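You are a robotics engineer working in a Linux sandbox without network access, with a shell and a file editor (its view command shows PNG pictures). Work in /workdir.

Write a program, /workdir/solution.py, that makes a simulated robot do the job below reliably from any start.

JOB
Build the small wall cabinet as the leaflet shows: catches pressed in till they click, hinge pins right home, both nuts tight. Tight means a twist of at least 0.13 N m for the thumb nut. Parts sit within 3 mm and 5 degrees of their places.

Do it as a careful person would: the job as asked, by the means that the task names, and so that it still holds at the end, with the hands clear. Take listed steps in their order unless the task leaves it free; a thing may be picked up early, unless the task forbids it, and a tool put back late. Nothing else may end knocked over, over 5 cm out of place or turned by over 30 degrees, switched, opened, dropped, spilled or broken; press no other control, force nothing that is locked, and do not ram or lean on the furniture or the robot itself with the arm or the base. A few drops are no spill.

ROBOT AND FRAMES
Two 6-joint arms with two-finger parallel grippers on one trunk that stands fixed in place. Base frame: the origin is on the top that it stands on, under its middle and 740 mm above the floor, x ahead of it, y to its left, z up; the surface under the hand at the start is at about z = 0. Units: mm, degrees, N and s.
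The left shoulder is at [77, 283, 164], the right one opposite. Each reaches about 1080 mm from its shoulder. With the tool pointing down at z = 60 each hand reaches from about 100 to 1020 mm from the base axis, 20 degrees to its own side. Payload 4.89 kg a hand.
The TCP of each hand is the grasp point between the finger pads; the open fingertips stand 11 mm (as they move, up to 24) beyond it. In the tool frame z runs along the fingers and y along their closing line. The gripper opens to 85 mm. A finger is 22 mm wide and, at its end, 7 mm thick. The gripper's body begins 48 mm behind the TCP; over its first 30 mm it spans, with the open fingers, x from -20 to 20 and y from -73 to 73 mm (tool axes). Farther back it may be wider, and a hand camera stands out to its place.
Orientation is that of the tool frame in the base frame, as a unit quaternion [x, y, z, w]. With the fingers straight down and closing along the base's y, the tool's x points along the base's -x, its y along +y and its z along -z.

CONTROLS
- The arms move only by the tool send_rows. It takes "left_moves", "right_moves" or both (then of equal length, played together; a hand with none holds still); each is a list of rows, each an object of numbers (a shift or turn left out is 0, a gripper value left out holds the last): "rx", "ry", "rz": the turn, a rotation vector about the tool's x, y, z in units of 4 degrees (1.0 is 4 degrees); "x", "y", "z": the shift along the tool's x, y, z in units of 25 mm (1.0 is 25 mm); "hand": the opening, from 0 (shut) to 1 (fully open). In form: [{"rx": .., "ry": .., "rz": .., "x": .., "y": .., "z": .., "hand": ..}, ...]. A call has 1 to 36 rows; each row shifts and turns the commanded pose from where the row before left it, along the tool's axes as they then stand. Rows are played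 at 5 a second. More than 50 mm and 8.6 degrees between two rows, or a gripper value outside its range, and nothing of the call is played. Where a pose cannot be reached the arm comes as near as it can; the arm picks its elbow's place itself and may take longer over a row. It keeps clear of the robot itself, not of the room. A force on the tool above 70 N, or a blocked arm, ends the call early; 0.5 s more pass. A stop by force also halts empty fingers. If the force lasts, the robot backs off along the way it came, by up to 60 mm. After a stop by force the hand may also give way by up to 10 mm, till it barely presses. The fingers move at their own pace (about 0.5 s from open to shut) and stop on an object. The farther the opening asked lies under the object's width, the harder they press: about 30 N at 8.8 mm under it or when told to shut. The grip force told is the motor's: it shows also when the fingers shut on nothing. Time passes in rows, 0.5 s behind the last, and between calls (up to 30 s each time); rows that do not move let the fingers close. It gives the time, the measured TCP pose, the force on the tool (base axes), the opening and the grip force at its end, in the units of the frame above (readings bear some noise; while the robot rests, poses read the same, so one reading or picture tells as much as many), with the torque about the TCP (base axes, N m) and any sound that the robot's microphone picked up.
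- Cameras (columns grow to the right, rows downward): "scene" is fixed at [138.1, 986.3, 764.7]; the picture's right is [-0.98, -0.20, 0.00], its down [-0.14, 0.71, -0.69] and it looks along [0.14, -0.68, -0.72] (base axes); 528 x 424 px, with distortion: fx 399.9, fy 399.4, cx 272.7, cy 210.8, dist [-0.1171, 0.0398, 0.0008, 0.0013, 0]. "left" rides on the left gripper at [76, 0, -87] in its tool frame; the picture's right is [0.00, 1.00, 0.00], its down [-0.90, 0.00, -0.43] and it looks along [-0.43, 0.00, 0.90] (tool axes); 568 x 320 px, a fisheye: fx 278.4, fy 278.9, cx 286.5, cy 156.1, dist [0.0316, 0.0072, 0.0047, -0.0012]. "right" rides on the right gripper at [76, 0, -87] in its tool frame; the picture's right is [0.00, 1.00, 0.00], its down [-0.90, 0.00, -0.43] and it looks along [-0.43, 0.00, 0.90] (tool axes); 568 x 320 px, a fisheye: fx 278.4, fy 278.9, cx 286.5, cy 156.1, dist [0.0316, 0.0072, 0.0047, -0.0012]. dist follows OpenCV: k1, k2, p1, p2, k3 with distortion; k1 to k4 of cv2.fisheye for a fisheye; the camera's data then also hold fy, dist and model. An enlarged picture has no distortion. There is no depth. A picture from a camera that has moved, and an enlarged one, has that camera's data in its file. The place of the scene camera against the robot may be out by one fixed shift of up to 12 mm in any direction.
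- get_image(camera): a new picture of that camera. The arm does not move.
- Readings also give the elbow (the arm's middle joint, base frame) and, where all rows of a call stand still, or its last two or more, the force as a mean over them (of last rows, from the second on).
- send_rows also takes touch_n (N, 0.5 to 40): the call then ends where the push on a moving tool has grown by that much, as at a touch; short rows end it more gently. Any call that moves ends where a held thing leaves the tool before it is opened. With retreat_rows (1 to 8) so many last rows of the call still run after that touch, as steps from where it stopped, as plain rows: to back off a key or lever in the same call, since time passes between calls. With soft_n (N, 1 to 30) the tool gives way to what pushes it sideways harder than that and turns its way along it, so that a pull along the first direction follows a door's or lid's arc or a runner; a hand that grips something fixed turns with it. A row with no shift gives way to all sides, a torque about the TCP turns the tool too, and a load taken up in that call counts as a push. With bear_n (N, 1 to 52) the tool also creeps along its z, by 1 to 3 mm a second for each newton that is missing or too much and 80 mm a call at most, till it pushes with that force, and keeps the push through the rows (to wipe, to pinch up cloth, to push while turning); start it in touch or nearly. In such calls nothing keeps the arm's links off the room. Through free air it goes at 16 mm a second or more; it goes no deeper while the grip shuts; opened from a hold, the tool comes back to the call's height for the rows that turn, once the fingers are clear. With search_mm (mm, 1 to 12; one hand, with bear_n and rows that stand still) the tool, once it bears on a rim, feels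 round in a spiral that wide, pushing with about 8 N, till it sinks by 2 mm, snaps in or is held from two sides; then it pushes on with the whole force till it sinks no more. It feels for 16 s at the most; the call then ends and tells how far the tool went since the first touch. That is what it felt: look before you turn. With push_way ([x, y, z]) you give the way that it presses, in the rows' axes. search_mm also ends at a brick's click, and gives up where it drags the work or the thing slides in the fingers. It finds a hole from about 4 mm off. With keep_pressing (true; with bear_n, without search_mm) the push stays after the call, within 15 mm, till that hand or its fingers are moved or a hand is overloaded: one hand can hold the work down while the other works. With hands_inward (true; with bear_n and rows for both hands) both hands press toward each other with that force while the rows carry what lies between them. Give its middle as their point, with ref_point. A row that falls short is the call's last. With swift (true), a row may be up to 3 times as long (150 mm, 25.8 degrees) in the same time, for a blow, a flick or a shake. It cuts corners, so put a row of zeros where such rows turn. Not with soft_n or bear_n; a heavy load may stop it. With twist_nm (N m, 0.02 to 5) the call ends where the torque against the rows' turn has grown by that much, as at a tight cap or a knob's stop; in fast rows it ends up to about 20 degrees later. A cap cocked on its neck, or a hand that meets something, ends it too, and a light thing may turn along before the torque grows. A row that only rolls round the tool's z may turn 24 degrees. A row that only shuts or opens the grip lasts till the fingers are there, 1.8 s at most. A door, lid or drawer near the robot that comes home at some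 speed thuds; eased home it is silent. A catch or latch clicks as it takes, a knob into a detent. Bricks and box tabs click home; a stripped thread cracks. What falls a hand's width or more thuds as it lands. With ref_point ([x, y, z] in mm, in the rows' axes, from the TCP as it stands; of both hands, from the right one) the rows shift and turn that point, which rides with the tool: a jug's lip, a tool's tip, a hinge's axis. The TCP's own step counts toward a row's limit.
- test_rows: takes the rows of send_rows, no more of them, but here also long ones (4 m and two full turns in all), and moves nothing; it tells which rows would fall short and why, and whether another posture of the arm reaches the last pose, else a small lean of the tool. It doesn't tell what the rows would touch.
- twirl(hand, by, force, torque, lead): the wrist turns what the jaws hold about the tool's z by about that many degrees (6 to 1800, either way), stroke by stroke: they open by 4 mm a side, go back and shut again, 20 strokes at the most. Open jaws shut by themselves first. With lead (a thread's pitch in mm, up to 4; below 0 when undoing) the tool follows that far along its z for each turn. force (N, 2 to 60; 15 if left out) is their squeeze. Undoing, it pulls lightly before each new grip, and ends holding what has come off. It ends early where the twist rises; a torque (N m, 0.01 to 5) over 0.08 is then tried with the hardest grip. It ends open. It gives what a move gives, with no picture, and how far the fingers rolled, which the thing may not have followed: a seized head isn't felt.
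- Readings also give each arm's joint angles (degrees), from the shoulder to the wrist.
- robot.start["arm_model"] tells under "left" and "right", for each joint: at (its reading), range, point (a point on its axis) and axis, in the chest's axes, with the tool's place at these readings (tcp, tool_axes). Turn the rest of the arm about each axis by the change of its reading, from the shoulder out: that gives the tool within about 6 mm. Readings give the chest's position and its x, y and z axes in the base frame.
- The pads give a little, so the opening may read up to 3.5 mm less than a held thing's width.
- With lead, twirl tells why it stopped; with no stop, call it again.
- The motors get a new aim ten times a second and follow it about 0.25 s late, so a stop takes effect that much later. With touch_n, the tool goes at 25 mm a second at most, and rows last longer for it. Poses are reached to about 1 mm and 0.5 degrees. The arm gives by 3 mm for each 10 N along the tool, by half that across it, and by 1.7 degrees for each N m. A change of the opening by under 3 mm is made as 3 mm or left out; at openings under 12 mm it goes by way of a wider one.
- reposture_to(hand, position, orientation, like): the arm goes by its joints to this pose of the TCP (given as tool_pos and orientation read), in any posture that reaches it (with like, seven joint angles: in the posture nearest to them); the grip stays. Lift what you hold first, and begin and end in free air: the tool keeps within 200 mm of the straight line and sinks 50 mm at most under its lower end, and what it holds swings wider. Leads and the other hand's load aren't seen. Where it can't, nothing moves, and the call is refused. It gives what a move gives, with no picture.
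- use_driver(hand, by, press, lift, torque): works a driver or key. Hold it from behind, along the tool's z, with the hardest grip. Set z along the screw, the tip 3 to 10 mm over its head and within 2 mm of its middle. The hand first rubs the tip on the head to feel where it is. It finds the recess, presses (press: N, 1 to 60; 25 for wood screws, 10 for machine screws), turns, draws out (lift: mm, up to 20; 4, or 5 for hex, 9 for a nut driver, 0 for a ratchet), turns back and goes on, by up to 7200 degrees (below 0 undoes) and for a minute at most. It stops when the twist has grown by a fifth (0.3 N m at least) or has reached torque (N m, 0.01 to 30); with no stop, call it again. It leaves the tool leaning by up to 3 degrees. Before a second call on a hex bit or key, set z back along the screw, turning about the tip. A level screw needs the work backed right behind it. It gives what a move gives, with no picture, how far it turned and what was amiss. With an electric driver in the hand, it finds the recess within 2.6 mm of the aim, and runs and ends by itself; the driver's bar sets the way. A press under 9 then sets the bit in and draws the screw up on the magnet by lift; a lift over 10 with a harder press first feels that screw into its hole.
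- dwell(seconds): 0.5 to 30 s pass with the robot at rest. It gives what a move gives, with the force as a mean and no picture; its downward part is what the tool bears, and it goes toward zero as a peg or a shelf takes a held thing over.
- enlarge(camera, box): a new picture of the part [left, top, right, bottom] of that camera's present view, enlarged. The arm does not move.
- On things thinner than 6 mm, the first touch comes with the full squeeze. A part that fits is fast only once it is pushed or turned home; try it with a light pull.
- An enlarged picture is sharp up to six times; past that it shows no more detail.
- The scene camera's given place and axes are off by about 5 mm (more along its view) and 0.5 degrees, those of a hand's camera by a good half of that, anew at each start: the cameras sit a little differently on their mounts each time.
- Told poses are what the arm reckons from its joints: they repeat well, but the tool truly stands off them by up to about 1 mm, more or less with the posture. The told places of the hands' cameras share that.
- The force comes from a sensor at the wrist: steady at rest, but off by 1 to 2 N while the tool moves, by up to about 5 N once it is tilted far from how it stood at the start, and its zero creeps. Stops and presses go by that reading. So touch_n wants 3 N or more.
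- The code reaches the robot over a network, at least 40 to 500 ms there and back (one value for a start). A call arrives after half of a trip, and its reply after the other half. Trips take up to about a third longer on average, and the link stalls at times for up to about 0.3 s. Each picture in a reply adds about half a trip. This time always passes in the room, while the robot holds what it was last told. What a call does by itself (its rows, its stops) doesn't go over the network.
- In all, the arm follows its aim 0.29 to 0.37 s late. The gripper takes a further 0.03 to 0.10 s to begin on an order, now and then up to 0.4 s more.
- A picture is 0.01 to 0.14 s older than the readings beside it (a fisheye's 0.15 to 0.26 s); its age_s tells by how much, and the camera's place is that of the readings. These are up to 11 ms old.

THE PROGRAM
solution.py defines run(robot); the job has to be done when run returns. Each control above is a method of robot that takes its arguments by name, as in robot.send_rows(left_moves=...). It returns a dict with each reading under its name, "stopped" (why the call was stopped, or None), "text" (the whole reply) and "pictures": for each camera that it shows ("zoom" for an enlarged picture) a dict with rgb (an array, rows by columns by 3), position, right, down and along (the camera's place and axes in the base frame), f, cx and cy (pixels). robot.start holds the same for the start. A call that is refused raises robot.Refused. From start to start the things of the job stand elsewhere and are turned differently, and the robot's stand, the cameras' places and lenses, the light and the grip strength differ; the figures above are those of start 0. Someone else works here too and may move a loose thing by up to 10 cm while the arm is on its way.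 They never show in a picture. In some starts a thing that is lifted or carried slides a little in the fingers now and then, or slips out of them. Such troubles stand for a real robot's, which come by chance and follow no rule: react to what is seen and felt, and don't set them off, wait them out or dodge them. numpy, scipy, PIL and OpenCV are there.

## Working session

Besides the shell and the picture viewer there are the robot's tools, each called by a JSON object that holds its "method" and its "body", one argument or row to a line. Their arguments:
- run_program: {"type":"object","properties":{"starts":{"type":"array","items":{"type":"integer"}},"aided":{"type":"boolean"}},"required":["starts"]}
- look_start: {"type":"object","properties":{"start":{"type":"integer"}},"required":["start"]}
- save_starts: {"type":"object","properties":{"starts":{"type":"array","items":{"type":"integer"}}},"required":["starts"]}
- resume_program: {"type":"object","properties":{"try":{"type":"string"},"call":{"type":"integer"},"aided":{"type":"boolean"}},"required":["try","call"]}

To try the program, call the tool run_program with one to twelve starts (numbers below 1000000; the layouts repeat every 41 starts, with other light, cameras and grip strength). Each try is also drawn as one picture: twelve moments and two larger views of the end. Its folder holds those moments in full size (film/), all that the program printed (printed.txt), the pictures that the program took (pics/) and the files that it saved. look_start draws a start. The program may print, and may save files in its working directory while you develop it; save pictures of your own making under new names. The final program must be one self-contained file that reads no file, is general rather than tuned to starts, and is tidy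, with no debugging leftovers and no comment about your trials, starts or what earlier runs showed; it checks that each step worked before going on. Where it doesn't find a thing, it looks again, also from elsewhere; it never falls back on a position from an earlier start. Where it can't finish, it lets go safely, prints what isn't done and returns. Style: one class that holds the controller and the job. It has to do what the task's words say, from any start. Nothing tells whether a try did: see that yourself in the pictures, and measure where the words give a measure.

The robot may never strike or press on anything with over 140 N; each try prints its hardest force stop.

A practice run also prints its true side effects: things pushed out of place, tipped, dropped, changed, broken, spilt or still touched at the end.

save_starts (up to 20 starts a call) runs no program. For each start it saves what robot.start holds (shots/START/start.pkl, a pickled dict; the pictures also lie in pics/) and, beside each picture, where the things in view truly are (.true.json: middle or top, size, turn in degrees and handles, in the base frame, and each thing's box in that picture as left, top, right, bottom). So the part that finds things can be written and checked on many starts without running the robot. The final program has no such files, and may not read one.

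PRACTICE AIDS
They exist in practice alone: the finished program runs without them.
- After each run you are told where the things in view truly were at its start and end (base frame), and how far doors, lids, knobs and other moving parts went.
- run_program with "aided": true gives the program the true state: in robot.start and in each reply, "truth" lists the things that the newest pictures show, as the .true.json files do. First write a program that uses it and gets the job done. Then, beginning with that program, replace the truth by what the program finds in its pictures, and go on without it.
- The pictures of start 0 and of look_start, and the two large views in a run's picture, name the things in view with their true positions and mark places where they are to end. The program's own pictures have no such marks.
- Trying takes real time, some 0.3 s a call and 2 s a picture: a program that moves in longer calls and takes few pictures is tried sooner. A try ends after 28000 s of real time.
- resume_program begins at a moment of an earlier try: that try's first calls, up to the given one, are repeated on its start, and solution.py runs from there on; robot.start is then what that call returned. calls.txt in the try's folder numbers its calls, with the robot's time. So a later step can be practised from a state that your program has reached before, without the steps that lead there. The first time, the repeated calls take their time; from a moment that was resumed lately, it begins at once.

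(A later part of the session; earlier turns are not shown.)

```bash
cd /workdir; cat src/35_fit.py src/40_find.py
```

```text
    def camera(self, picture):
        return picture["tool"] @ self.mount[picture["hand"]]

    @staticmethod
    def project(picture, points):
        """Pixels of points given in the camera's frame."""
        return picture["centre"] + picture["f"] * points[..., :2] / np.maximum(points[..., 2:], 1.0)

    def free_view(self, picture, near):
        """The mask of a picture's pixels that neither the robot nor its load hides; near things only the hands hide."""
        hand = picture["hand"]
        balls = []
        for h, T in ((hand, picture["tool"]), (OTHER[hand], self.pose(OTHER[hand]))):
            arm = self.joints(h, T)
            balls += [self.hand_balls(h, T) + (0, 0, 0, 2.0 if h in self.calibrated else 6.0)]
            balls += [links + (0, 0, 0, 14.0) for links in (arm or ())[1:2 if h == hand else 4] if not near]
        balls = np.vstack(balls)
        centres = at(inv(self.camera(picture)), balls[:, :3])
        mask = np.ones(picture["rgb"].shape[:2], np.uint8)
        for centre, radius in zip(centres, balls[:, 3]):
            if centre[2] > radius + 4:
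                across = unit(np.cross(centre, (1.0, 0.0, 0.0)))
                rim = at(np.c_[across, np.cross(unit(centre), across), centre, centre], self.ring((0, 0, 0), radius))
                cv2.fillConvexPoly(mask, self.project(picture, rim).clip(-4000, 4000).astype(np.int32), 0)
        mask[:4], mask[-4:], mask[:, :4], mask[:, -4:] = 0, 0, 0, 0
        return mask

    def in_sight(self, picture, points):
        """Which of the points (camera frame) the picture shows."""
        pixels = self.project(picture, points).clip(0, np.array(picture["free"].shape[::-1]) - 1).astype(int)
        return (points[..., 2] > 10) & (picture["free"][pixels[..., 1], pixels[..., 0]] > 0)

    def flatten(self, picture, image, centre, cells, scale):
        """An image of the picture as a map of the level plane round a centre, and where that map holds."""
        steps = np.arange(-cells, cells + 1) * scale
        points = np.asarray(centre, float) + np.dstack([*np.meshgrid(steps, steps), np.zeros((len(steps),) * 2)])
        points = at(inv(self.camera(picture)), points)
        blur = 0.4 * scale * picture["f"] / max(self.camera(picture)[2, 3] - centre[2], 50.0)
        pixels = self.project(picture, points).astype(np.float32)
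        flat = cv2.remap(cv2.GaussianBlur(image, (0, 0), blur), pixels[..., 0], pixels[..., 1], cv2.INTER_LINEAR,
                         None, cv2.BORDER_REPLICATE)
        return flat, self.in_sight(picture, points)

    @staticmethod
    def traced(edges, mapping):
        """Edges on a plane that `mapping` takes points to: places, directions and normals to the brighter side."""
        places = mapping(edges[:, :3])
        along = unit(mapping(edges[:, :3] + 0.1 * edges[:, 3:6]) - places)
        normals = along[:, ::-1] * (-1, 1)
        normals[((mapping(edges[:, :3] + 0.1 * edges[:, 6:]) - places) * normals).sum(1) < 0] *= -1
        return places, along, normals

    def scan(self, picture, shade, outline, pose, radius, turns, scale, count=1):
        """The best places (score, pose) of an outline, shifted up to a radius from a pose and turned about z."""
        eye = self.camera(picture)[:3, 3]
        level = at(pose, outline(at(inv(pose), eye))[:, :3])[:, 2].mean()
        centre = np.r_[pose[:2, 3], level]
        poses = [shift(*centre) @ spin(UP * turn) @ shift(*-centre) @ pose for turn in turns]
        traces = [self.traced(moved(T, outline(at(inv(T), eye))),
                              lambda p: (eye + (p - eye) * (level - eye[2]) / (p[:, 2:] - eye[2]) - centre)[:, :2] / scale)
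                  for T in poses]
        margin = int(max(np.abs(trace[0]).max() for trace in traces)) + 2
        cells = margin + int(radius / scale)
        flat, seen = self.flatten(picture, shade(picture["rgb"]), centre, cells, scale)
        flat = cv2.GaussianBlur(flat, (0, 0), 0.7)
        slope = np.array(np.gradient(flat)[::-1])
        maps = np.float32(np.r_[slope / (np.hypot(*slope) + 0.03 * np.abs(flat) + 1.0), [np.ones_like(flat)]] * seen)
        scores = []
        for places, _, normals in traces:
            sums = []
            for layer, values in zip(maps, (*normals.T, 1.0)):
                template = np.zeros((2 * margin + 1,) * 2, np.float32)
                np.add.at(template, tuple(np.round(places[:, ::-1] + margin).astype(int).T), values)
                sums.append(cv2.matchTemplate(layer, template, cv2.TM_CCORR))
            scores.append((sums[0] + sums[1]) / (0.2 * len(places) + 0.8 * np.maximum(sums[2], 0.4 * len(places))))
        best, which = np.max(scores, 0), np.argmax(scores, 0)
        rows, columns = np.nonzero(best >= cv2.dilate(best, np.ones((2 * int(6 / scale) + 3,) * 2)))
        order = np.argsort(-best[rows, columns])[:count]
        return [(float(best[r, c]), shift(*(np.array([c, r]) - cells + margin) * scale) @ poses[which[r, c]])
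                for r, c in zip(rows[order], columns[order])]

    def support(self, picture, name, pose, blur=1.2):
        """How well a picture's edges follow the outline of a thing at a pose, up to 1."""
        sort = KINDS[name]
        if (sort.shade, blur) not in picture:
            image = cv2.GaussianBlur(sort.shade(picture["rgb"]), (0, 0), blur)
            slope = np.dstack(np.gradient(image)[::-1])
            picture[sort.shade, blur] = slope / (norm(slope) + (0.025 * np.abs(image) + 0.9) / blur)[..., None]
        T = inv(self.camera(picture)) @ pose
        edges = moved(T, sort.outline(inv(T)[:3, 3]))
        seen = edges[self.in_sight(picture, edges[:, :3])]
        pixels, _, normals = self.traced(seen, lambda points: self.project(picture, points))
        columns, rows = pixels.round().astype(int).T
        return (picture[sort.shade, blur][rows, columns] * normals).sum() / (
            0.2 * len(edges) + 0.8 * max(len(seen), 0.4 * len(edges)))

    def colours(self, picture, points):
        """The picture's colours at points of the base frame."""
        pixels = self.project(picture, at(inv(self.camera(picture)), points)).astype(np.float32)[None]
        return cv2.remap(picture["rgb"], pixels, None, cv2.INTER_LINEAR, None, cv2.BORDER_REPLICATE)[0]

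    def match(self, picture, shade, edges, reach):
        """For edges in the camera's frame: the nearest like edges in the picture, their normals and contrasts."""
        pixels, along, normals = self.traced(edges, lambda points: self.project(picture, points))
        steps = np.arange(-np.ceil(reach) - 3, np.ceil(reach) + 3.1, 0.5)
        profile = 0
        for offset in (-1.5, 0, 1.5):
            grid = ((pixels + offset * along)[:, None] + normals[:, None] * steps[:, None]).astype(np.float32)
            profile += cv2.remap(shade, grid[..., 0], grid[..., 1], cv2.INTER_LINEAR, None, cv2.BORDER_REPLICATE) / 3
        slope = 2 * gaussian_filter1d(profile, 1.6, axis=1, order=1)
        slope = np.where(edges[:, 6:].any(1)[:, None], slope, np.abs(slope))
        peaks = np.zeros(slope.shape, bool)
        peaks[:, 5:-5] = (slope[:, 5:-5] >= slope[:, 4:-6]) & (slope[:, 5:-5] > slope[:, 6:-4])
        merit = np.where(peaks, np.sqrt(np.maximum(slope, 0)) * np.exp(-0.5 * (steps / reach) ** 2), 0)
        best, rows = merit.argmax(1).clip(1, len(steps) - 2), np.arange(len(edges))
        a, b, c = (slope[rows, best + k] for k in (-1, 0, 1))
        offsets = steps[best] + (0.25 * (a - c) / np.minimum(a - 2 * b + c, -1e-6)).clip(-0.5, 0.5)
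        return pixels + normals * offsets[:, None], normals, np.where(merit[rows, best] > 0, b, 0)

    def fit(self, views, pose, spread, reaches=(4.0, 2.0, 1.0, 0.5), hidden=True):
        """Moves a pose till its outlines lie on the edges of the pictures.

        A view is (picture, shade, outline). `spread` tells how far the pose may be off along and round its
        own axes, `reaches` how far (mm) each round looks. Gives the pose and the share of edges found.
        """
        spread, values, share = np.asarray(spread, float), np.zeros(6), 0.0
        shades = [np.ascontiguousarray(shade(picture["rgb"]), np.float32) for picture, shade, _ in views]

        def placed(v):
            return pose @ shift(*v[:3] * spread[:3]) @ spin(v[3:] * spread[3:])

        for reach in reaches:
            pairs = []
            for (picture, _, outline), shade in zip(views, shades):
                to_camera = inv(self.camera(picture))
                T = to_camera @ placed(values)
                edges = outline(inv(T)[:3, 3])
                if hidden:
                    edges = edges[self.in_sight(picture, at(T, edges[:, :3]))]
                if len(edges) >= 4:
                    pixels = max(reach * picture["f"] / np.median(at(T, edges[:, :3])[:, 2]), 1.5)
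                    found = self.match(picture, shade, moved(T, edges), pixels)
                    pairs.append((picture, to_camera, edges[:, :3], *found, np.full(len(edges), pixels)))
            if not pairs:
                return pose, 0.0
            contrast, width = (np.concatenate([pair[i] for pair in pairs]) for i in (5, 6))
            trust = np.minimum(contrast / (0.5 * np.percentile(contrast, 70) + 1e-6), 1) * (contrast > 1.0)

            def misses(v):
                return np.concatenate([((self.project(picture, at(to_camera @ placed(v), points)) - aims) * normals)
                                       .sum(1) for picture, to_camera, points, aims, normals, _, _ in pairs])

            for softness in (1.0, 0.5, 0.3, 0.3):
                miss = misses(values)
                slopes = np.array([(misses(values + 1e-3 * e) - miss) / 1e-3 for e in np.eye(6)])
                weight = trust / (1 + (miss / (softness * width)) ** 2) ** 2 / np.maximum(width / 3, 1) ** 2
                values -= np.linalg.solve(slopes * weight @ slopes.T + np.eye(6), slopes @ (weight * miss) + values)
            share = np.mean((np.abs(misses(values)) < np.maximum(0.6 * width, 1.0)) & (contrast > 1.5))
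        return placed(values), share

    # ------------------------------------------------------------------ finding things

    def add(self, name, pose):
        thing = SimpleNamespace(name=name, pose=pose, seat=None, in_hand=None, width=None, sought=False, views=None)
        self.things.append(thing)
        return thing

    def forget(self, *things):
        self.things = [other for other in self.things if not any(other is thing for thing in things)]

    def loose(self, *names):
        return [thing for thing in self.things if thing.name in names and thing.seat is None]

    def fitted(self, name):
        return [thing for thing in self.things if thing.name == name and thing.seat is not None]

    def missing(self, name):
        """How many things of a kind have not been found."""
        return KINDS[name].count - sum(thing.name.split()[-1] == name.split()[-1] for thing in self.things)

    def set_cabinet(self, pose):
        self.cabinet.pose = pose
        for thing in self.things:
            if thing.seat is not None:
                thing.pose = pose @ thing.seat

    @staticmethod
    def covers(thing, points, margin):
        outline, places = corners(thing.name, margin), at(inv(thing.pose), points)
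        return ((places > outline.min(0)) & (places < outline.max(0)))[..., :2].all(-1)

    def taken_up(self, name, pose, but=None):
        """Whether another known thing is at this place."""
        carriers = ("strip", "rack") if KINDS[name].boxes[0][1][0] > 50 else ("strip",)
        return any(self.covers(thing, pose[:3, 3], 4.0) for thing in self.things
                   if thing is not but and thing.name not in carriers)

    def spot(self, picture, name, pose, radius, turns=None, count=40):
        """The places (score, pose) round a pose where a picture shows a thing of this kind, best first."""
        sort = KINDS[name]
        turns = np.arange(0, max(sort.turn, 1), sort.step) if turns is None else turns
        scale = min(sort.scale, max(radius / 30, sort.scale / 2))
        return [(score, T) for score, T in self.scan(picture, sort.shade, sort.outline, pose, radius, turns, scale, count)
                if score > sort.least and (not sort.looks or sort.looks(lambda points: self.colours(picture, at(T, points))))]

    def heights(self, name, pose):
        """The heights at which a thing may rest at a place."""
        heights = KINDS[name].heights
        for carrier in self.loose("strip" if name in SMALL_PARTS + ("pin",) else "rack" if name == "rail" else None):
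            return [max(heights) if self.covers(carrier, pose[:3, 3], 3.0) else min(heights)]
        return heights

    def along_sight(self, picture, name, pose, height):
        """A pose moved along the line of sight to rest at a height. Outside its cradle a pin lies on its head and tip."""
        sight = pose[:3, 3] - self.camera(picture)[:3, 3]
        tilt = 4.45 if name == "pin" and height != KINDS[name].heights[0] else 0
        return frame(pose[:3, 3] + sight * (height - pose[2, 3]) / sight[2], yaw_of(pose)) @ spin((0, tilt, 0))

    def pick_out(self, name, pictures):
        """Adds the missing things of a kind where the pictures show them best and agree."""
        sort, found = KINDS[name], []
        for i, picture in enumerate(pictures if self.missing(name) else ()):
            for score, T in self.spot(picture, name, frame((*at(picture["tool"], (-20, 0, 0))[:2], sort.heights[0])), 330):
                score -= 0.12 * sum(other == name and norm(place - T[:2, 3]) < 20 for other, place in self.mistaken)
                if name in SMALL_PARTS:
                    score -= 0.4 * max(0.8 - self.openness(picture, T[:3, 3]), 0)
                if score > sort.least and 0 < T[0, 3] < 640 and norm(self.clutter[:, :2] - T[:2, 3]).min() > 12:
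                    found += [(score - 0.005 * k, i, self.along_sight(picture, name, T, height))
                              for k, height in enumerate(self.heights(name, T))]
        if not found:
            return
        scores, sources, poses = (np.array(column) for column in zip(*found))
        backing = (scores - sort.least) * np.exp(-(cdist(poses[:, :3, 3], poses[:, :3, 3]) / 12) ** 2)
        merits = scores + 0.25 * sum((backing * (sources == i)).max(1) * (sources != i) for i in set(sources))
        for k in np.argsort(-merits):
            if self.missing(name) and not self.taken_up(name, poses[k]):
                self.add(name, self.hinge_side(pictures[sources[k]], name, poses[k]) if name in ("cabinet", "door") else poses[k])

    def hinge_side(self, picture, name, pose):
        """The pose or its half turn, whichever has the knuckles where the picture shows them."""
        outline = knuckle_outline(((98, 112), (136, 150)), HINGE_Z) if name == "cabinet" else knuckle_outline(((113, 135),), 0.5)
        pose, _ = self.fit([(picture, lightness, KINDS[name].outline)], pose, (5, 5, 5, 0, 0, 2), (4, 2, 1))
        return max((pose @ S for S in HALF_TURN),
                   key=lambda T: self.scan(picture, lightness, outline, T, 4, (0,), 1.0)[0][0])

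    def shows_table(self, picture, points):
        """Which of the points a picture shows at all, and which of them with the bare table behind."""
        if "hues" not in picture:
            rgb = cv2.GaussianBlur(picture["rgb"], (0, 0), 1.5)
            hues = rgb / (rgb.sum(-1, keepdims=True) + 1)
            free = hues[picture["free"] > 0]
            green = free @ (-0.75, 1, -0.25)
            picture["hues"] = hues - np.median(free[green >= np.percentile(green, 75)], 0)
        shown = self.in_sight(picture, at(inv(self.camera(picture)), points))
        return shown, shown & (norm(self.colours(dict(picture, rgb=picture["hues"]), points)) < 0.035)

    def openness(self, picture, place):
        """The share of bare table or strip round a place."""
        around = self.ring(place * (1, 1, 0.5), 23, 24)
        shown, bare = self.shows_table(picture, around)
        for strip in self.loose("strip"):
            bare |= self.covers(strip, around, 8.0)
        return bare[shown].sum() / max(shown.sum(), 8)

    def map_table(self, pictures):
        """Notes the bare places on the table, and tall things that are not part of the job."""
        def against_table(points):
            return np.any([self.shows_table(picture, points) for picture in pictures], 0)

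        points = np.array([(x, y, 0.0) for x in range(130, 560, 25) for y in range(-400, 420, 25)])
        self.bare_places = points[np.all([against_table(points + offset)[1] for offset in self.ring((0, 0, 0), 22, 8)], 0)]
        xs, ys = np.meshgrid(np.arange(100, 640, 8.0), np.arange(-760, -150, 8.0))
        points = np.c_[xs.ravel(), ys.ravel(), np.full(xs.size, 65.0)]
        seen, bare = against_table(points)
        strange = seen & ~bare
        for thing in self.things:
            strange &= ~self.covers(thing, points, 25.0)
        strange = cv2.morphologyEx(strange.reshape(xs.shape).astype(np.uint8), cv2.MORPH_OPEN, np.ones((4, 4)))
        columns = points[strange.ravel() > 0]
        self.clutter = np.vstack([(0, 0, -1000, 0), *(np.c_[columns[:, :2], np.full((len(columns), 2), (z, 5))]
                                                      for z in (25, 45, 62, 80))])

    def add_fixtures(self, pictures):
        """The leaflet behind the cabinet, the rack under the boards and the strip under the pins."""
        if self.missing("leaflet"):
            far_side = at(self.cabinet.pose, corners("cabinet"))[:, 0].max()
            behind = frame((far_side + 30, self.cabinet.pose[1, 3], 0))
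            leaflets = [entry for picture in pictures for entry in self.spot(picture, "leaflet", behind, 140, (-2, 0, 2))
                        if 0 < entry[1][0, 3] - far_side < 130]
            leaflet = self.add("leaflet", max(leaflets, key=lambda entry: entry[0])[1] if leaflets else shift(-15) @ behind)
            self.wall = max(self.wall, leaflet.pose[0, 3] + 185)
        divider, rails = self.loose("divider"), self.loose("rail")
        if divider and rails:
            self.forget(*self.loose("rack"))
            side = np.sign(at(inv(divider[0].pose), rails[0].pose[:3, 3])[1])
            self.add("rack", divider[0].pose @ shift(0, side * 106, -35))
        pins = [thing.pose[:3, 3] for thing in self.loose("pin")]
        if len(pins) == 2 and abs(norm(pins[1] - pins[0]) - 322) < 25:
            self.forget(*self.loose("strip"))
            along = pins[1] - pins[0]
            self.add("strip", frame((*np.mean(pins, 0)[:2], 0), np.degrees(np.arctan2(along[1], along[0]))))

    def take_stock(self, pictures):
        """Notes where the parts that are not fitted yet lie."""
        self.forget(*self.loose(*PARTS))
        self.clutter = self.clutter[:1]
        self.pick_out("cabinet", pictures)
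        if self.missing("cabinet"):
            return
        self.cabinet, = self.loose("cabinet")
        for name in LARGE_PARTS:
            self.add_fixtures(pictures)
            self.pick_out(name, pictures)
        self.add_fixtures(pictures)
        self.map_table(pictures)
        for name in SMALL_PARTS:
            self.pick_out(name, pictures)

    def survey(self):
        """Looks over the table, and from more places if something is missing."""
        pictures = []
        for views in VIEWS:
            for hand, place, yaw in views:
                if self.go(hand, frame(place, yaw) @ DOWN, opening=85):
                    sight = at(self.pose(hand) @ MOUNT, [(-198, -270, 300), (198, 126, 300)])
                    pictures.append(self.shoot(hand, sight))
            self.take_stock(pictures)
            if len(self.mistaken) < 2 and not any(self.missing(name) for name in PARTS):
                break
        self.note("stock", [(t.name, *t.pose[:2, 3].round().tolist(), round(yaw_of(t.pose))) for t in self.things if t.seat is None])
        if self.cabinet is None:
            raise RuntimeError("the cabinet was not found")

    def examine(self, hand, thing, radius=14.0):
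        """Measures a thing from where the hand is; False if it is not within the radius of its known place."""
        sort = KINDS[thing.name]
        picture = self.shoot(hand, at(thing.pose, corners(thing.name, radius + 6)), radius < 30)
        turns = np.arange(-3 * sort.step, 3.1 * sort.step, sort.step / 2) if sort.turn else (0,)
        if sort.turn and (sort.step > 15 or radius > 30):
            turns = np.arange(0, sort.turn, min(sort.step, 10))
        found = []
        for height in self.heights(thing.name, thing.pose):
            guess = self.along_sight(picture, thing.name, thing.pose, height)
            for _, T in [entry for entry in self.spot(picture, thing.name, guess, radius, turns, 5)
                         if not self.taken_up(thing.name, entry[1], thing)][:1]:
                T, share = self.fit([(picture, sort.shade, sort.fine or sort.outline)], T,
                                    (3, 3, 0.3 + 2 * sort.pitch, 0, sort.pitch, 5 * bool(sort.turn)), (2, 1, 0.5, 0.3))
                found.append((norm(T[:2, 3] - thing.pose[:2, 3]), share, T))
        self.note(thing.name, "examine", [(round(d, 1), round(share, 2), T[:3, 3].round(1), round(yaw_of(T), 1), round(57.3 * T[2, 0], 1)) for d, share, T in found])
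        if found:
            thing.pose = min(found, key=lambda entry: 0.04 * entry[0] - entry[1])[2]
        return bool(found)

    def find_cabinet(self, picture, radius=12.0):
        """Measures the cabinet in a picture; False if it is not within the radius of its known place."""
        shut = self.fitted("door")
        outline, offset = (panelled_outline, shut[0].seat) if shut else (cabinet_outline, np.eye(4))
        span = 5.0 if radius < 30 else 30.0
        gauged = picture["hand"] in self.calibrated
        score, pose = max((self.scan(picture, lightness, outline, shift(z=z) @ self.cabinet.pose @ offset, radius,
                                     np.arange(-span, span + 0.1), 1.5 if radius < 30 else 2.5)[0]
                           for z in ((0,) if gauged else (0, -8, 8))), key=lambda entry: entry[0])
        pose, share = self.fit([(picture, lightness, outline)], pose, (4, 4, 0.5 if gauged else 10, 0.05, 0.05, 2),
                               (2.5, 1.2, 0.6, 0.4))
        if not gauged:
            pose[2, 3] = offset[2, 3]
        if shut:
            pose, _ = self.fit([(picture, lightness, face_outline)], pose, (0.3, 0.3, 0.3, 0, 0, 0.1), (1.0, 0.6, 0.4))
        pose = pose @ inv(offset)
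        self.note("cabinet", round(score, 2), round(share, 2), pose[:3, 3].round(2), round(yaw_of(pose), 2))
        if share < 0.7 or score < 0.36:
            return False
        self.set_cabinet(frame(pose[:3, 3], yaw_of(pose)))
        return True

    def glance(self, hand):
        """Measures the cabinet from where the hand is."""
        picture = self.shoot(hand, at(self.cabinet.pose, corners("cabinet", 8))[1::2])
        return self.find_cabinet(picture)

    def sight_hinge(self, hand, side):
        """Measures the cabinet by the corner where a pin goes in; False if that is not near its known place."""
        middle, corner = shift(side * 124, HINGE_Y, HINGE_Z), corner_outline(side)
        pose = self.cabinet.pose @ middle
        picture = self.shoot(hand, at(pose, [(side * x, y, 0) for x in (-45, 85) for y in (-35, 90)]), True)
        score, pose = self.scan(picture, lightness, lambda eye: np.vstack([corner, barrel_outline(eye)]), pose, 18,
                                np.arange(-6, 6.1), 1.0)[0]
        pose, share = self.fit([(picture, lightness, lambda eye: corner)], pose, (2, 2, 0, 0, 0, 1), (1.5, 0.8, 0.4))
        door = pose
        pose, ends = self.fit([(picture, lightness, barrel_ends)], pose, (1, 0, 0, 0, 0, 0), (1.5, 0.8, 0.4))
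        self.note("  hinge", round(score, 2), round(share, 2), round(ends, 2), (inv(self.cabinet.pose @ middle) @ pose)[:2, 3].round(2), round(yaw_of(pose), 2), (inv(door) @ pose)[0, 3].round(2))
        if score > 0.45 and share > 0.7:
            self.set_cabinet(pose @ inv(middle))
        return score > 0.45 and share > 0.7

    def over_cabinet(self, hand, height, opening=None):
        """Takes the hand over the cabinet, the camera looking across it."""
        centre = self.cabinet.pose[:3, 3]
        yaw = (yaw_of(self.cabinet.pose) + 45) % 90 - 45
        towards = unit(np.array([60.0, 420.0 * SIDE[hand], 0.0]) - centre)
        return any(self.go(hand, frame(centre + nearer * towards, yaw) @ shift(-25, 0, height) @ DOWN, opening=opening)
                   for nearer in (0, 40, 80, 130))

    def look_for_cabinet(self, hand):
        for height, radius in ((250, 130), (340, 160)):
            if self.over_cabinet(hand, height):
                picture = self.shoot(hand, at(self.cabinet.pose, corners("cabinet", height / 5)))
                if self.find_cabinet(picture) or self.find_cabinet(picture, radius):
                    return picture
        raise RuntimeError("the cabinet was not found")

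    def calibrate(self, hand):
        """Finds how the camera sits on the hand: its tilt from the cabinet's rim, its place from the fingers."""
        high = self.look_for_cabinet(hand)
        rim, share = self.fit([(high, lightness, cabinet_outline)], self.cabinet.pose, (5, 5, 5, 1, 1, 1), (2, 1, 0.5, 0.5))
        if share > 0.8:
            turn = spin(high["tool"][:3, :3].T @ np.degrees(np.cross(rim[:3, 2], UP)))
            self.mount[hand] = shift(*MOUNT[:3, 3]) @ turn @ shift(*-MOUNT[:3, 3]) @ MOUNT
        views = []
        for opening in (24.0, 70.0):
            self.over_cabinet(hand, 150, opening)
            half, tip = self.width(hand) / 2 + 14, fingertip(self.width(hand))
            picture = self.shoot(hand, at(self.pose(hand), [(11, y, z) for y in (-half, half) for z in (tip + 12, tip - 20)]))
            picture["tool"] = np.eye(4)
            views.append((picture, lightness, lambda eye, width=picture["width"]: finger_outline(width)))
        roughly = [self.fit(views[:1], shift(z=z), (6, 6, 0, 0, 0, 0), (7, 3, 1), hidden=False)[0] for z in (0, -7, 7)]
        fingers, share = max((self.fit(views, T, (4, 4, 4, 0, 0, 0.5), (3, 1.5, 0.6, 0.3), hidden=False) for T in roughly),
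                             key=lambda fit: fit[1])
        self.mount[hand] = inv(fingers) @ self.mount[hand]
        self.note("mount", hand, round(share, 2), (self.mount[hand] - MOUNT)[:3, 3].round(2), turn_between(MOUNT, self.mount[hand]).round(2))
        self.calibrated.add(hand)
        self.find_cabinet(high)
```

```bash
cd /workdir; cat src/45_drop.py src/50_handle.py
```

```text
    # ------------------------------------------------------------------ finding what has dropped

    def agreement(self, pictures, name, pose, blur=1.2):
        """How well the pictures agree on a thing at a pose. It may be hidden in all but two."""
        supports = sorted([self.support(picture, name, pose, blur) for picture in pictures] + [0.2, 0.2], reverse=True)
        return np.dot(supports[:3], (0.35, 0.5, 0.15))

    def look_alikes(self, picture, name, pose):
        """Poses, higher or lower and tilted, in which a thing would look much the same in a picture."""
        eye, half = self.camera(picture)[:3, 3], corners(name)[:, 0].max()
        ends = at(pose, [(-half, 0, 0), (half, 0, 0)])
        for rise, tilt in product(range(-48, 49, 6), (0, 0.1, -0.1, 0.22, -0.22, 0.38, -0.38) if half > 30 else (0,)):
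            heights = ends[:, 2:] + rise + [[-tilt * half], [tilt * half]]
            if heights.min() > -3:
                a, b = eye + (ends - eye) * (heights - eye[2]) / (ends[:, 2:] - eye[2])
                yield shift(*(a + b) / 2) @ spin(np.degrees(np.cross(pose[:3, 0], unit(b - a)))) @ shift(*-pose[:3, 3]) @ pose

    def fit_freely(self, pictures, name, pose, reaches):
        """Fits a thing at any height, and a long one at any tilt, to several pictures."""
        sort, (length, width, height) = KINDS[name], corners(name).max(0)
        spread = (4, 4, 4, 4 * (max(width, height) > 15), 4 * (length > 30), 4 * bool(sort.turn))
        return self.fit([(picture, sort.shade, sort.outline) for picture in pictures], pose, spread, reaches)[0]

    def sightings(self, picture, name):
        """Where one picture seems to show a thing, on the table or up on the cabinet: (score, pose)."""
        sort, middle = KINDS[name], at(picture["tool"], (-20, 0, 0))[:2]
        reach = 0.7 * self.camera(picture)[2, 3]
        levels = [8] + [top for thing in self.things if thing.name in ("cabinet", "door") and name != "door"
                        for top in [thing.pose[2, 3] + (DOOR_THICK if thing.name == "door" else RIM)]
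                        if self.covers(thing, np.r_[middle, 0], 120)]
        for level, slant in product(levels, sort.slants):
            pose = frame((*middle, level + min(sort.heights) - 5)) @ spin((slant, 0, 0))
            yield from self.spot(picture, name, pose, reach, count=12 // len(sort.slants) + 2)

    def rest_on_level(self, picture, name, pose):
        """The pose made exact if it is close to lying flat on a known surface; else None."""
        sort = KINDS[name]
        levels = [FLOOR, 10.0] + [door.pose[2, 3] + DOOR_THICK for door in self.things if door.name == "door"]
        rests = [self.along_sight(picture, name, pose, height)
                 for height in (*sort.heights, *(min(sort.heights) + level for level in levels if corners(name).max() < 30))]
        misses = [np.abs(at(T, corners(name)) - at(pose, corners(name)))[:, 2].max() for T in rests]
        return rests[np.argmin(misses)] if min(misses) < 3 and len(sort.slants) == 1 else None

    def find_dropped(self, part, pictures):
        """Adds the missing things of a part, in whatever lie and at whatever height the pictures agree on."""
        fixtures, found = self.loose("rack", "strip"), []

        def is_free(name, pose):
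            return np.median(self.distances(balls_at(pose, filling(name) * (1, 1, 1, 0)), fixtures)) > 2

        for name in lies_of(part):
            sightings = [(score, picture, T) for picture in pictures for score, T in self.sightings(picture, name)]
            tried = []
            for _, picture, T in sorted(sightings, key=lambda sighting: -sighting[0]):
                if len(tried) < 16 and not any(other is picture and norm((T - U)[:2, 3]) < 7 for other, U in tried):
                    tried.append((picture, T))
                    near = [other for other in pictures if norm((other["tool"] - T)[:2, 3]) < 0.8 * other["tool"][2, 3] + 60]
                    T = max(self.look_alikes(picture, name, T), key=lambda U: self.agreement(near, name, U, 2.5))
                    views = sorted(near, key=lambda other: -self.support(other, name, T, 2.5))[:3]
                    T = self.fit_freely(views, name, T, (8, 5, 3, 1.5, 1) if corners(name).max() > 30 else (2, 1))
                    merit = self.agreement(near, name, T) - 0.15 * sum(
                        other == name and norm(place - T[:2, 3]) < 12 for other, place in self.mistaken)
                    found.append((merit, name, T, [view for view in views if self.support(view, name, T) > 0.35]))
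        self.note("dropped?", *["%s %.2f %s" % (n, m, T[:3, 3].round()) for m, n, T, _ in sorted(found, key=lambda entry: -entry[0]) if is_free(n, T)][:6])
        for merit, name, T, views in sorted(found, key=lambda entry: -entry[0]):
            if merit > 0.52 and self.missing(name) and is_free(name, T):
                rest = self.rest_on_level(views[0], name, T)
                pose = T if rest is None else rest
                thing = self.add(name, self.hinge_side(views[0], name, pose) if name == "door" else pose)
                thing.views = views if rest is None else []

    # ------------------------------------------------------------------ taking and placing

    def ease(self, hand, T, width, thing, lift):
        """How well the hand can work at T on a thing, coming from `lift` behind; below 0 where it cannot."""
        behind = T @ shift(z=-lift)
        arms = [self.joints(hand, pose) for pose in (T, behind)]
        if None in arms:
            return -np.inf
        balls = np.vstack([balls_at(T, self.gripper_balls(width)), self.links(hand, T, 20)])
        room = self.clearance(balls, [thing]) + 1
        if room < 0 or (balls[:, 2] - balls[:, 3]).min() < -0.5:
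            return -np.inf
        robot = -np.inf
        for heading in PARKING:
            other = self.parked(OTHER[hand], heading)
            robot = max(robot, min(self.robot_gap(hand, pose, width, other) for pose in (T, behind)))
            if robot > 35:
                break
        if robot < -8:
            return -np.inf
        sight = self.clearance(beads(at(behind, MOUNT[:3, 3]), at(T, (0, 0, 10)), 4, 30), [thing]) > 0
        tried = sum(np.exp(-norm((T - H)[:3, 3]) / 30 - min(norm(turn_between(T, H @ S)) for S in HALF_TURN) / 30)
                    for other, H in self.hindered if other == hand)
        merit = 270 + 2 * min(room, 12) + 4 * min(robot, 10) + min(robot, 35) + 25 * sight + min(arms[0][0][2], 60) / 3 \
            + 3 * min(self.gap(balls, self.clutter), 10) - 80 * tried \
            - np.degrees(np.arccos(min(-T[2, 2], 1))) - max(abs(arms[0][0][5]) - 60, 0) / 12
        return max(merit, 1)

    def plans(self, thing, places, grasps):
        """The ways (merit, hand, grasp, width, turn) of taking a thing to one of the places, best first."""
        plans, lift = [], 50 + np.ptp(corners(thing.name)[:, 2])
        for hand in HANDS:
            for rank, (grasp, width) in enumerate(grasps):
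                with self.imagine(thing, thing.pose, hand, inv(grasp)):
                    picks = [(self.ease(hand, thing.pose @ S @ grasp, width + SLACK, thing, 100), S)
                             for S in KINDS[thing.name].alike]
                    there = max(self.ease(hand, place @ grasp, width + 6, thing, lift) for place in places) \
                        if max(here for here, _ in picks) > 0 else -np.inf
                plans += [(here + there - rank, hand, grasp, width, S) for here, S in picks if here + there > 0]
        return sorted(plans, key=lambda plan: -plan[0])

    def settle(self, hand, goal, back=(0, 0, 4), turns=True):
        """Aims the tool closely at a pose. Each move ends a little off at random, so the misses are averaged."""
        if self.move(hand, goal, step=15, touch_n=8, rest=3)["stopped"]:
            self.hindered.append((hand, goal @ shift(z=20)))
            self.back_off(hand, 60)
            raise RuntimeError("the hand met something")
        for count in range(1, 7):
            T = self.pose(hand)
            turn = turn_between(T, goal) * turns
            askew = abs(turn[2]) > 0.15 or norm(turn) > 0.4
            end = shift(*(goal - T)[:3, 3] / count) @ T @ spin(turn * askew)
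            if self.move(hand, shift(*back) @ end @ spin(UP * 1.2 * askew), end, rest=3)["stopped"]:
                raise RuntimeError("the hand met something")
            if count > 1 and not askew:
                return

    def true_up(self, hand, goal):
        """Lifts the tool a little and lowers it again till it stands just at a pose along its own x."""
        for count in range(1, 10):
            miss = (inv(self.pose(hand)) @ goal)[0, 3]
            self.note("  true", round(miss, 2))
            if abs(miss) < 0.22:
                return
            end = self.pose(hand) @ shift(miss / count, 0, 0.9 * (-1) ** count)
            self.move(hand, shift(z=2.5) @ end, end, step=1.3, rest=2)

    def back_off(self, hand, distance):
        return self.move(hand, self.pose(hand) @ shift(z=-distance), step=30, rest=2)

    def check_load(self, hand):
        thing = self.held[hand]
        if thing is not None and self.width(hand) < thing.width - 4:
            self.held[hand] = None
            self.forget(thing)
            self.note("LOST", thing.name, self.pose(hand)[:3, 3])
            raise RuntimeError("the " + thing.name + " slipped out of the fingers")

    def confirm(self, hand, thing):
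        """Measures a thing from close by, and looks round for it if it is not there."""
        if self.examine(hand, thing):
            return
        self.mistaken.append((thing.name, thing.pose[:2, 3]))
        if thing.sought or not (self.go(hand, shift(z=110) @ self.pose(hand)) and self.examine(hand, thing, 120)):
            self.forget(*self.loose(*PARTS))
        thing.sought = True
        raise RuntimeError("the " + thing.name + " was not where it had been seen")

    def take(self, hand, thing, grasp, width, turn):
        """Measures a thing from behind its grasp, grips it and lifts it."""
        planned = thing.pose @ turn @ grasp
        self.confirm(hand, thing)
        goal = thing.pose @ turn @ grasp
        if norm((goal - planned)[:3, 3]) > 2 and self.ease(hand, goal, width + SLACK, thing, 100) < 0:
            raise RuntimeError("the " + thing.name + " has to be taken in another way")
        tips = at(goal, [(x, y, fingertip(width)) for x in (-11, 11) for y in (-width / 2, width / 2)])
        goal = shift(z=max(0.8 - tips[:, 2].min(), 0)) @ goal
        self.settle(hand, goal @ shift(z=-28))
        self.move(hand, self.pose(hand) @ shift(z=28), touch_n=6, step=5, rest=2)
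        if at(inv(goal), self.pose(hand)[:3, 3])[2] > -3:
            self.grip(hand, 0)
        self.note("  grip", self.width(hand), self.force(hand), at(inv(goal), self.pose(hand)[:3, 3]).round(2))
        if not min(width, 2 * KINDS[thing.name].boxes[0][1].min()) - 3.5 < self.width(hand) < width + 1.5:
            self.grip(hand, width + SLACK)
            self.back_off(hand, 80)
            self.confirm(hand, thing)
            self.hindered.append((hand, goal))
            raise RuntimeError("the grip missed the " + thing.name)
        error = inv(self.pose(hand)) @ thing.pose @ turn @ grasp
        thing.in_hand = shift(error[0, 3], 0, error[2, 3]) @ spin((0, turn_between(np.eye(4), error)[1], 0)) @ inv(grasp)
        thing.width, thing.sought, self.held[hand] = min(width, self.width(hand) + 1), False, thing
        for heading in self.parkings(hand, [self.pose(hand) @ shift(z=-z) for z in (60, 104)])[:1]:
            if self.robot_gap(hand, self.pose(hand) @ shift(z=-104)) < 12:
                self.park(OTHER[hand], heading)
        self.slide(hand, UP * 14, step=5)
        self.back_off(hand, 90)

    def pick(self, thing, plans):
        """Takes a thing by the first plan that the arm can follow; gives the hand, or None."""
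        tried = []
        for _, hand, grasp, width, turn in plans:
            T = thing.pose @ turn @ grasp
            if len(tried) < 24 and not any(h == hand and np.allclose(T, H, atol=0.4) for h, H in tried):
                tried.append((hand, T))
                if self.go(hand, T @ shift(z=-100), [T], opening=width + SLACK):
                    self.note("pick", thing.name, hand, round(_), "lean", round(np.degrees(np.arccos(min(-T[2, 2], 1)))), "at", grasp[:3, 3].round())
                    self.take(hand, thing, grasp, width, turn)
                    return hand
                self.hindered.append((hand, T))
        return None

    def carry(self, hand, places, offset, **options):
        """Takes the held thing to `offset` beside the handiest of the places; gives its number, or None."""
        thing = self.held[hand]
        poses = [place @ inv(thing.in_hand) for place in places]
        merits = [self.ease(hand, T, thing.width + 6, thing, 60) for T in poses]
        for i in np.argsort(merits)[::-1][:12]:
            if self.go(hand, shift(*offset) @ poses[i], [poses[i]], **options):
                return i
        return None

    def aim(self, hand, seat):
        """The tool's pose that has the held thing on a seat of the cabinet."""
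        return self.cabinet.pose @ seat @ inv(self.held[hand].in_hand)

    def lower(self, hand, goal, force=5.0, beyond=2.0, step=5.0):
        """Goes down to a pose till it is felt; gives how far short of it the tool ended."""
        self.slide(hand, UP * (goal[2, 3] - beyond - self.pose(hand)[2, 3]), touch_n=force, step=step, rest=1)
        return self.pose(hand)[2, 3] - goal[2, 3]

    def feel_in(self, hand, force=8.0, reach=3.5, **options):
        return self.send(hand, [{}] * 2, bear_n=force, search_mm=reach, **options)

    def sway(self, hand, radius):
        """Rubs the held part round on what it rests on, so that it can drop into a gap close by."""
        start, steps = self.pose(hand), np.arange(1, 31)
        sizes = radius * np.sqrt(np.sin(np.pi * steps / 30).clip(0))
        self.move(hand, *(shift(size * np.cos(0.63 * i), size * np.sin(0.63 * i)) @ start @ spin(UP * 0.2 * size * np.sin(i))
                          for i, size in zip(steps, sizes)), rest=3)

    def release(self, hand, seat=None, wider=9.0, back=80.0):
        thing, self.held[hand] = self.held[hand], None
        thing.seat = seat
        thing.pose = self.pose(hand) @ thing.in_hand if seat is None else self.cabinet.pose @ seat
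        self.grip(hand, thing.width + wider)
        self.back_off(hand, back)

    def put_down(self, hand, places):
        """Sets the held thing down on one of the places."""
        thing = self.held[hand]
        chosen = self.carry(hand, places, UP * 55)
        if chosen is None:
            raise RuntimeError("no way to put the " + thing.name + " down")
        goal = places[chosen] @ inv(thing.in_hand)
        self.settle(hand, shift(z=32) @ goal)
        for force in (3.5, 5, 7):
            if self.lower(hand, goal, force, 1.0, 2.5) < 2.5:
                break
        self.note("  down", round(self.pose(hand)[2, 3] - goal[2, 3], 2))
        self.release(hand)
        thing.pose = frame((*thing.pose[:2, 3], places[chosen][2, 3]), yaw_of(thing.pose))

    def set_aside(self, hand):
        """Lays a small thing on the table, or a large one back where it was."""
        thing = self.held[hand]
        small = np.ptp(corners(thing.name), axis=0).max() < 100
        spots = [frame(spot + UP * min(KINDS[thing.name].heights), yaw) for spot in self.free_spots(thing)[:3]
                 for yaw in range(0, 360, 45)]
        self.put_down(hand, spots if small and spots else [thing.pose])

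    def free_spots(self, thing):
        """Bare places on the table, roomy and central ones first."""
        points = self.bare_places
        rooms = [min(self.clearance(np.array([(x, y, z, 0) for z in (8, 60)]), [thing]),
                     norm(self.clutter[:, :2] - (x, y)).min(), 70) for x, y, _ in points]
        spots = []
        for i in np.argsort(0.12 * norm(points - (240, 0, 0)) - rooms):
            if rooms[i] > 25 and all(norm(points[i] - spot) > 55 for spot in spots):
                spots.append(points[i])
        return spots[:12]

    def halfway_places(self, thing, places):
        """For each free spot, the poses there from which one hand can take a thing to the places."""
        sort = KINDS[thing.name]
        for spot in self.free_spots(thing):
            options = []
            for pose in [frame(spot + UP * min(sort.heights), yaw) for yaw in (range(0, 360, 30) if sort.turn else (0,))]:
                if self.clearance(balls_at(pose, filling(thing.name)), [thing]) > 12:
                    with self.imagine(thing, pose):
                        options += [(plan[0], pose) for plan in self.plans(thing, places, sort.grasps)[:1]]
            options.sort(key=lambda option: -option[0])
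            yield [pose @ S for merit, pose in options[:6] if merit > options[0][0] - 60
                   for S in (sort.rolls if sort.turn else sort.alike[::3])]

    def shift_nearer(self, thing, places):
        """Moves a thing to a free spot from where one hand can take it to the places. False if no hand can."""
        sort, spots = KINDS[thing.name], self.halfway_places(thing, places)
        for count in (2, 4, 6):
            rests = [pose for poses in islice(spots, count) for pose in poses]
            hand = rests and self.pick(thing, self.plans(thing, rests, sort.grasps + list(sort.makeshift)))
            if hand:
                self.put_down(hand, rests)
                return True
        return False

    @contextmanager
    def imagine(self, thing, pose, hand=None, in_hand=None):
        """Has a thing at a pose, or in a hand, for the time of planning."""
        truth = thing.pose, thing.in_hand, self.held
        thing.pose, thing.in_hand = pose, in_hand
        self.held = {h: thing if h == hand else self.held[h] for h in HANDS}
        yield
        thing.pose, thing.in_hand, self.held = truth

    def fetch(self, name, places):
        """Gets a thing of this kind into a hand that can bring it to one of the places; gives that hand."""
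        for hand in HANDS:
            if self.held[hand] is not None and self.held[hand].name == name:
                return hand
        if not self.loose(name):
            self.survey()
        if not self.loose(name):
            raise RuntimeError("no " + name + " was found")
        for relays_left in (2, 1, 0):
            choices = [(self.plans(thing, places, KINDS[name].grasps), thing) for thing in self.loose(name)]
            for plans, thing in sorted(choices, key=lambda choice: -choice[0][0][0] if choice[0] else 0):
                hand = self.pick(thing, plans)
                if hand:
                    return hand
            if not (relays_left and any(self.shift_nearer(thing, places) for thing in self.loose(name))):
                break
        raise RuntimeError("no hand can bring the " + name)

    def bring(self, name, seat, offset, glance=None):
        """Fetches a part to `offset` (cabinet's axes) beside its seat and measures the cabinet from there.

        Gives the hand and the seat, turned as the part is.
        """
        seats = [seat @ S @ R for S in KINDS[name].alike for R in KINDS[name].rolls]
        hand = self.fetch(name, [self.cabinet.pose @ T for T in seats])
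        for _ in range(2):
            chosen = self.carry(hand, [self.cabinet.pose @ T for T in seats], self.cabinet.pose[:3, :3] @ offset)
            if chosen is None:
                self.hindered += [(hand, self.aim(hand, T)) for T in seats[:2]]
                self.set_aside(hand)
                raise RuntimeError("no way to the cabinet with the " + name)
            if (glance or self.glance)(hand):
                self.measure_held(hand)
                return hand, seats[chosen]
            self.look_for_cabinet(hand)
        raise RuntimeError("the cabinet could not be measured")

    def measure_held(self, hand):
        """Follows a thing that has slid in the fingers."""
        thing = self.held[hand]
        sort = KINDS[thing.name]
        if sort.gripped is None:
            return
        points = at(thing.in_hand, corners(thing.name, 5))
        points[:, 0] = np.maximum(points[:, 0], -18)
        picture = self.shoot(hand, at(self.pose(hand), points))
        centre = shift(z=fingertip(thing.width) - 8)

        def outline(eye):
            edges = placed_at(inv(centre) @ thing.in_hand, sort.gripped)(eye)
            x, y = edges[:, 0], np.abs(edges[:, 1])
            return edges[(x > 13) | (x > -13) & (y < 4.5) & (thing.width > 11)]

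        spread = (2, 0.5, 4, 0, 2, 0.5) if sort.turn else (0, 0.5, 4, 0, 0, 0)
        fits = [self.fit([(picture, sort.shade, outline)], picture["tool"] @ centre @ shift(z=slid), spread,
                         (2.5, 1.2, 0.7, 0.4), hidden=False) for slid in (0, 4, 8)]
        pose, share = max(fits, key=lambda fit: fit[1] - 0.02 * norm((fit[0] - picture["tool"] @ centre)[:3, 3]))
        change = inv(picture["tool"] @ centre) @ pose
        self.note("  held", thing.name, round(share, 2), change[:3, 3].round(1), turn_between(np.eye(4), change)[1:].round(1))
        if share > 0.75 and (norm(change[:3, 3]) > 2 or norm(turn_between(np.eye(4), change)) > 2):
            change[1, 3] = 0
            thing.in_hand = centre @ change @ inv(centre) @ thing.in_hand

    def measure_door(self, hand):
        """The door swivels, sags and slides on the stud that it is held by. Gives its pose."""
        door, self.held[hand] = self.held[hand], None
        picture = self.shoot(hand, at(self.pose(hand), [(x, y, 26) for x in (-40, 190) for y in (-170, 170)]))
        self.held[hand] = door
        stud = shift(*at(inv(door.in_hand), (0, 0, 18)))
        known = picture["tool"] @ door.in_hand @ stud
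        views = [(picture, lightness, placed_at(inv(stud), face_outline)),
                 (picture, lightness, placed_at(inv(stud) @ shift(-stud[0, 3], STUDS[0][1]), stud_outline))]
        fits = []
        for slid in (0, 5, 10):
            _, pose = self.scan(picture, lightness, placed_at(inv(stud), door_outline), known @ shift(z=-slid), 0.1,
                                np.arange(-20, 20.1), 1.5)[0]
            fits.append(self.fit(views, pose, (0.3, 0.3, 0.5, 0.6, 0.6, 2), (3, 1.5, 0.7, 0.4)))
            if fits[-1][1] > 0.85:
                break
        pose, share = max(fits, key=lambda fit: fit[1])
        change = inv(known) @ pose
        self.note("  held door", round(share, 2), change[:3, 3].round(2), turn_between(np.eye(4), change).round(2))
        if share < 0.65:
            raise RuntimeError("the door could not be measured in the hand")
        change[:2, 3] = 0
        door.in_hand = door.in_hand @ stud @ change @ inv(stud)
        return self.pose(hand) @ door.in_hand

    def note(self, *words):
        pass
```

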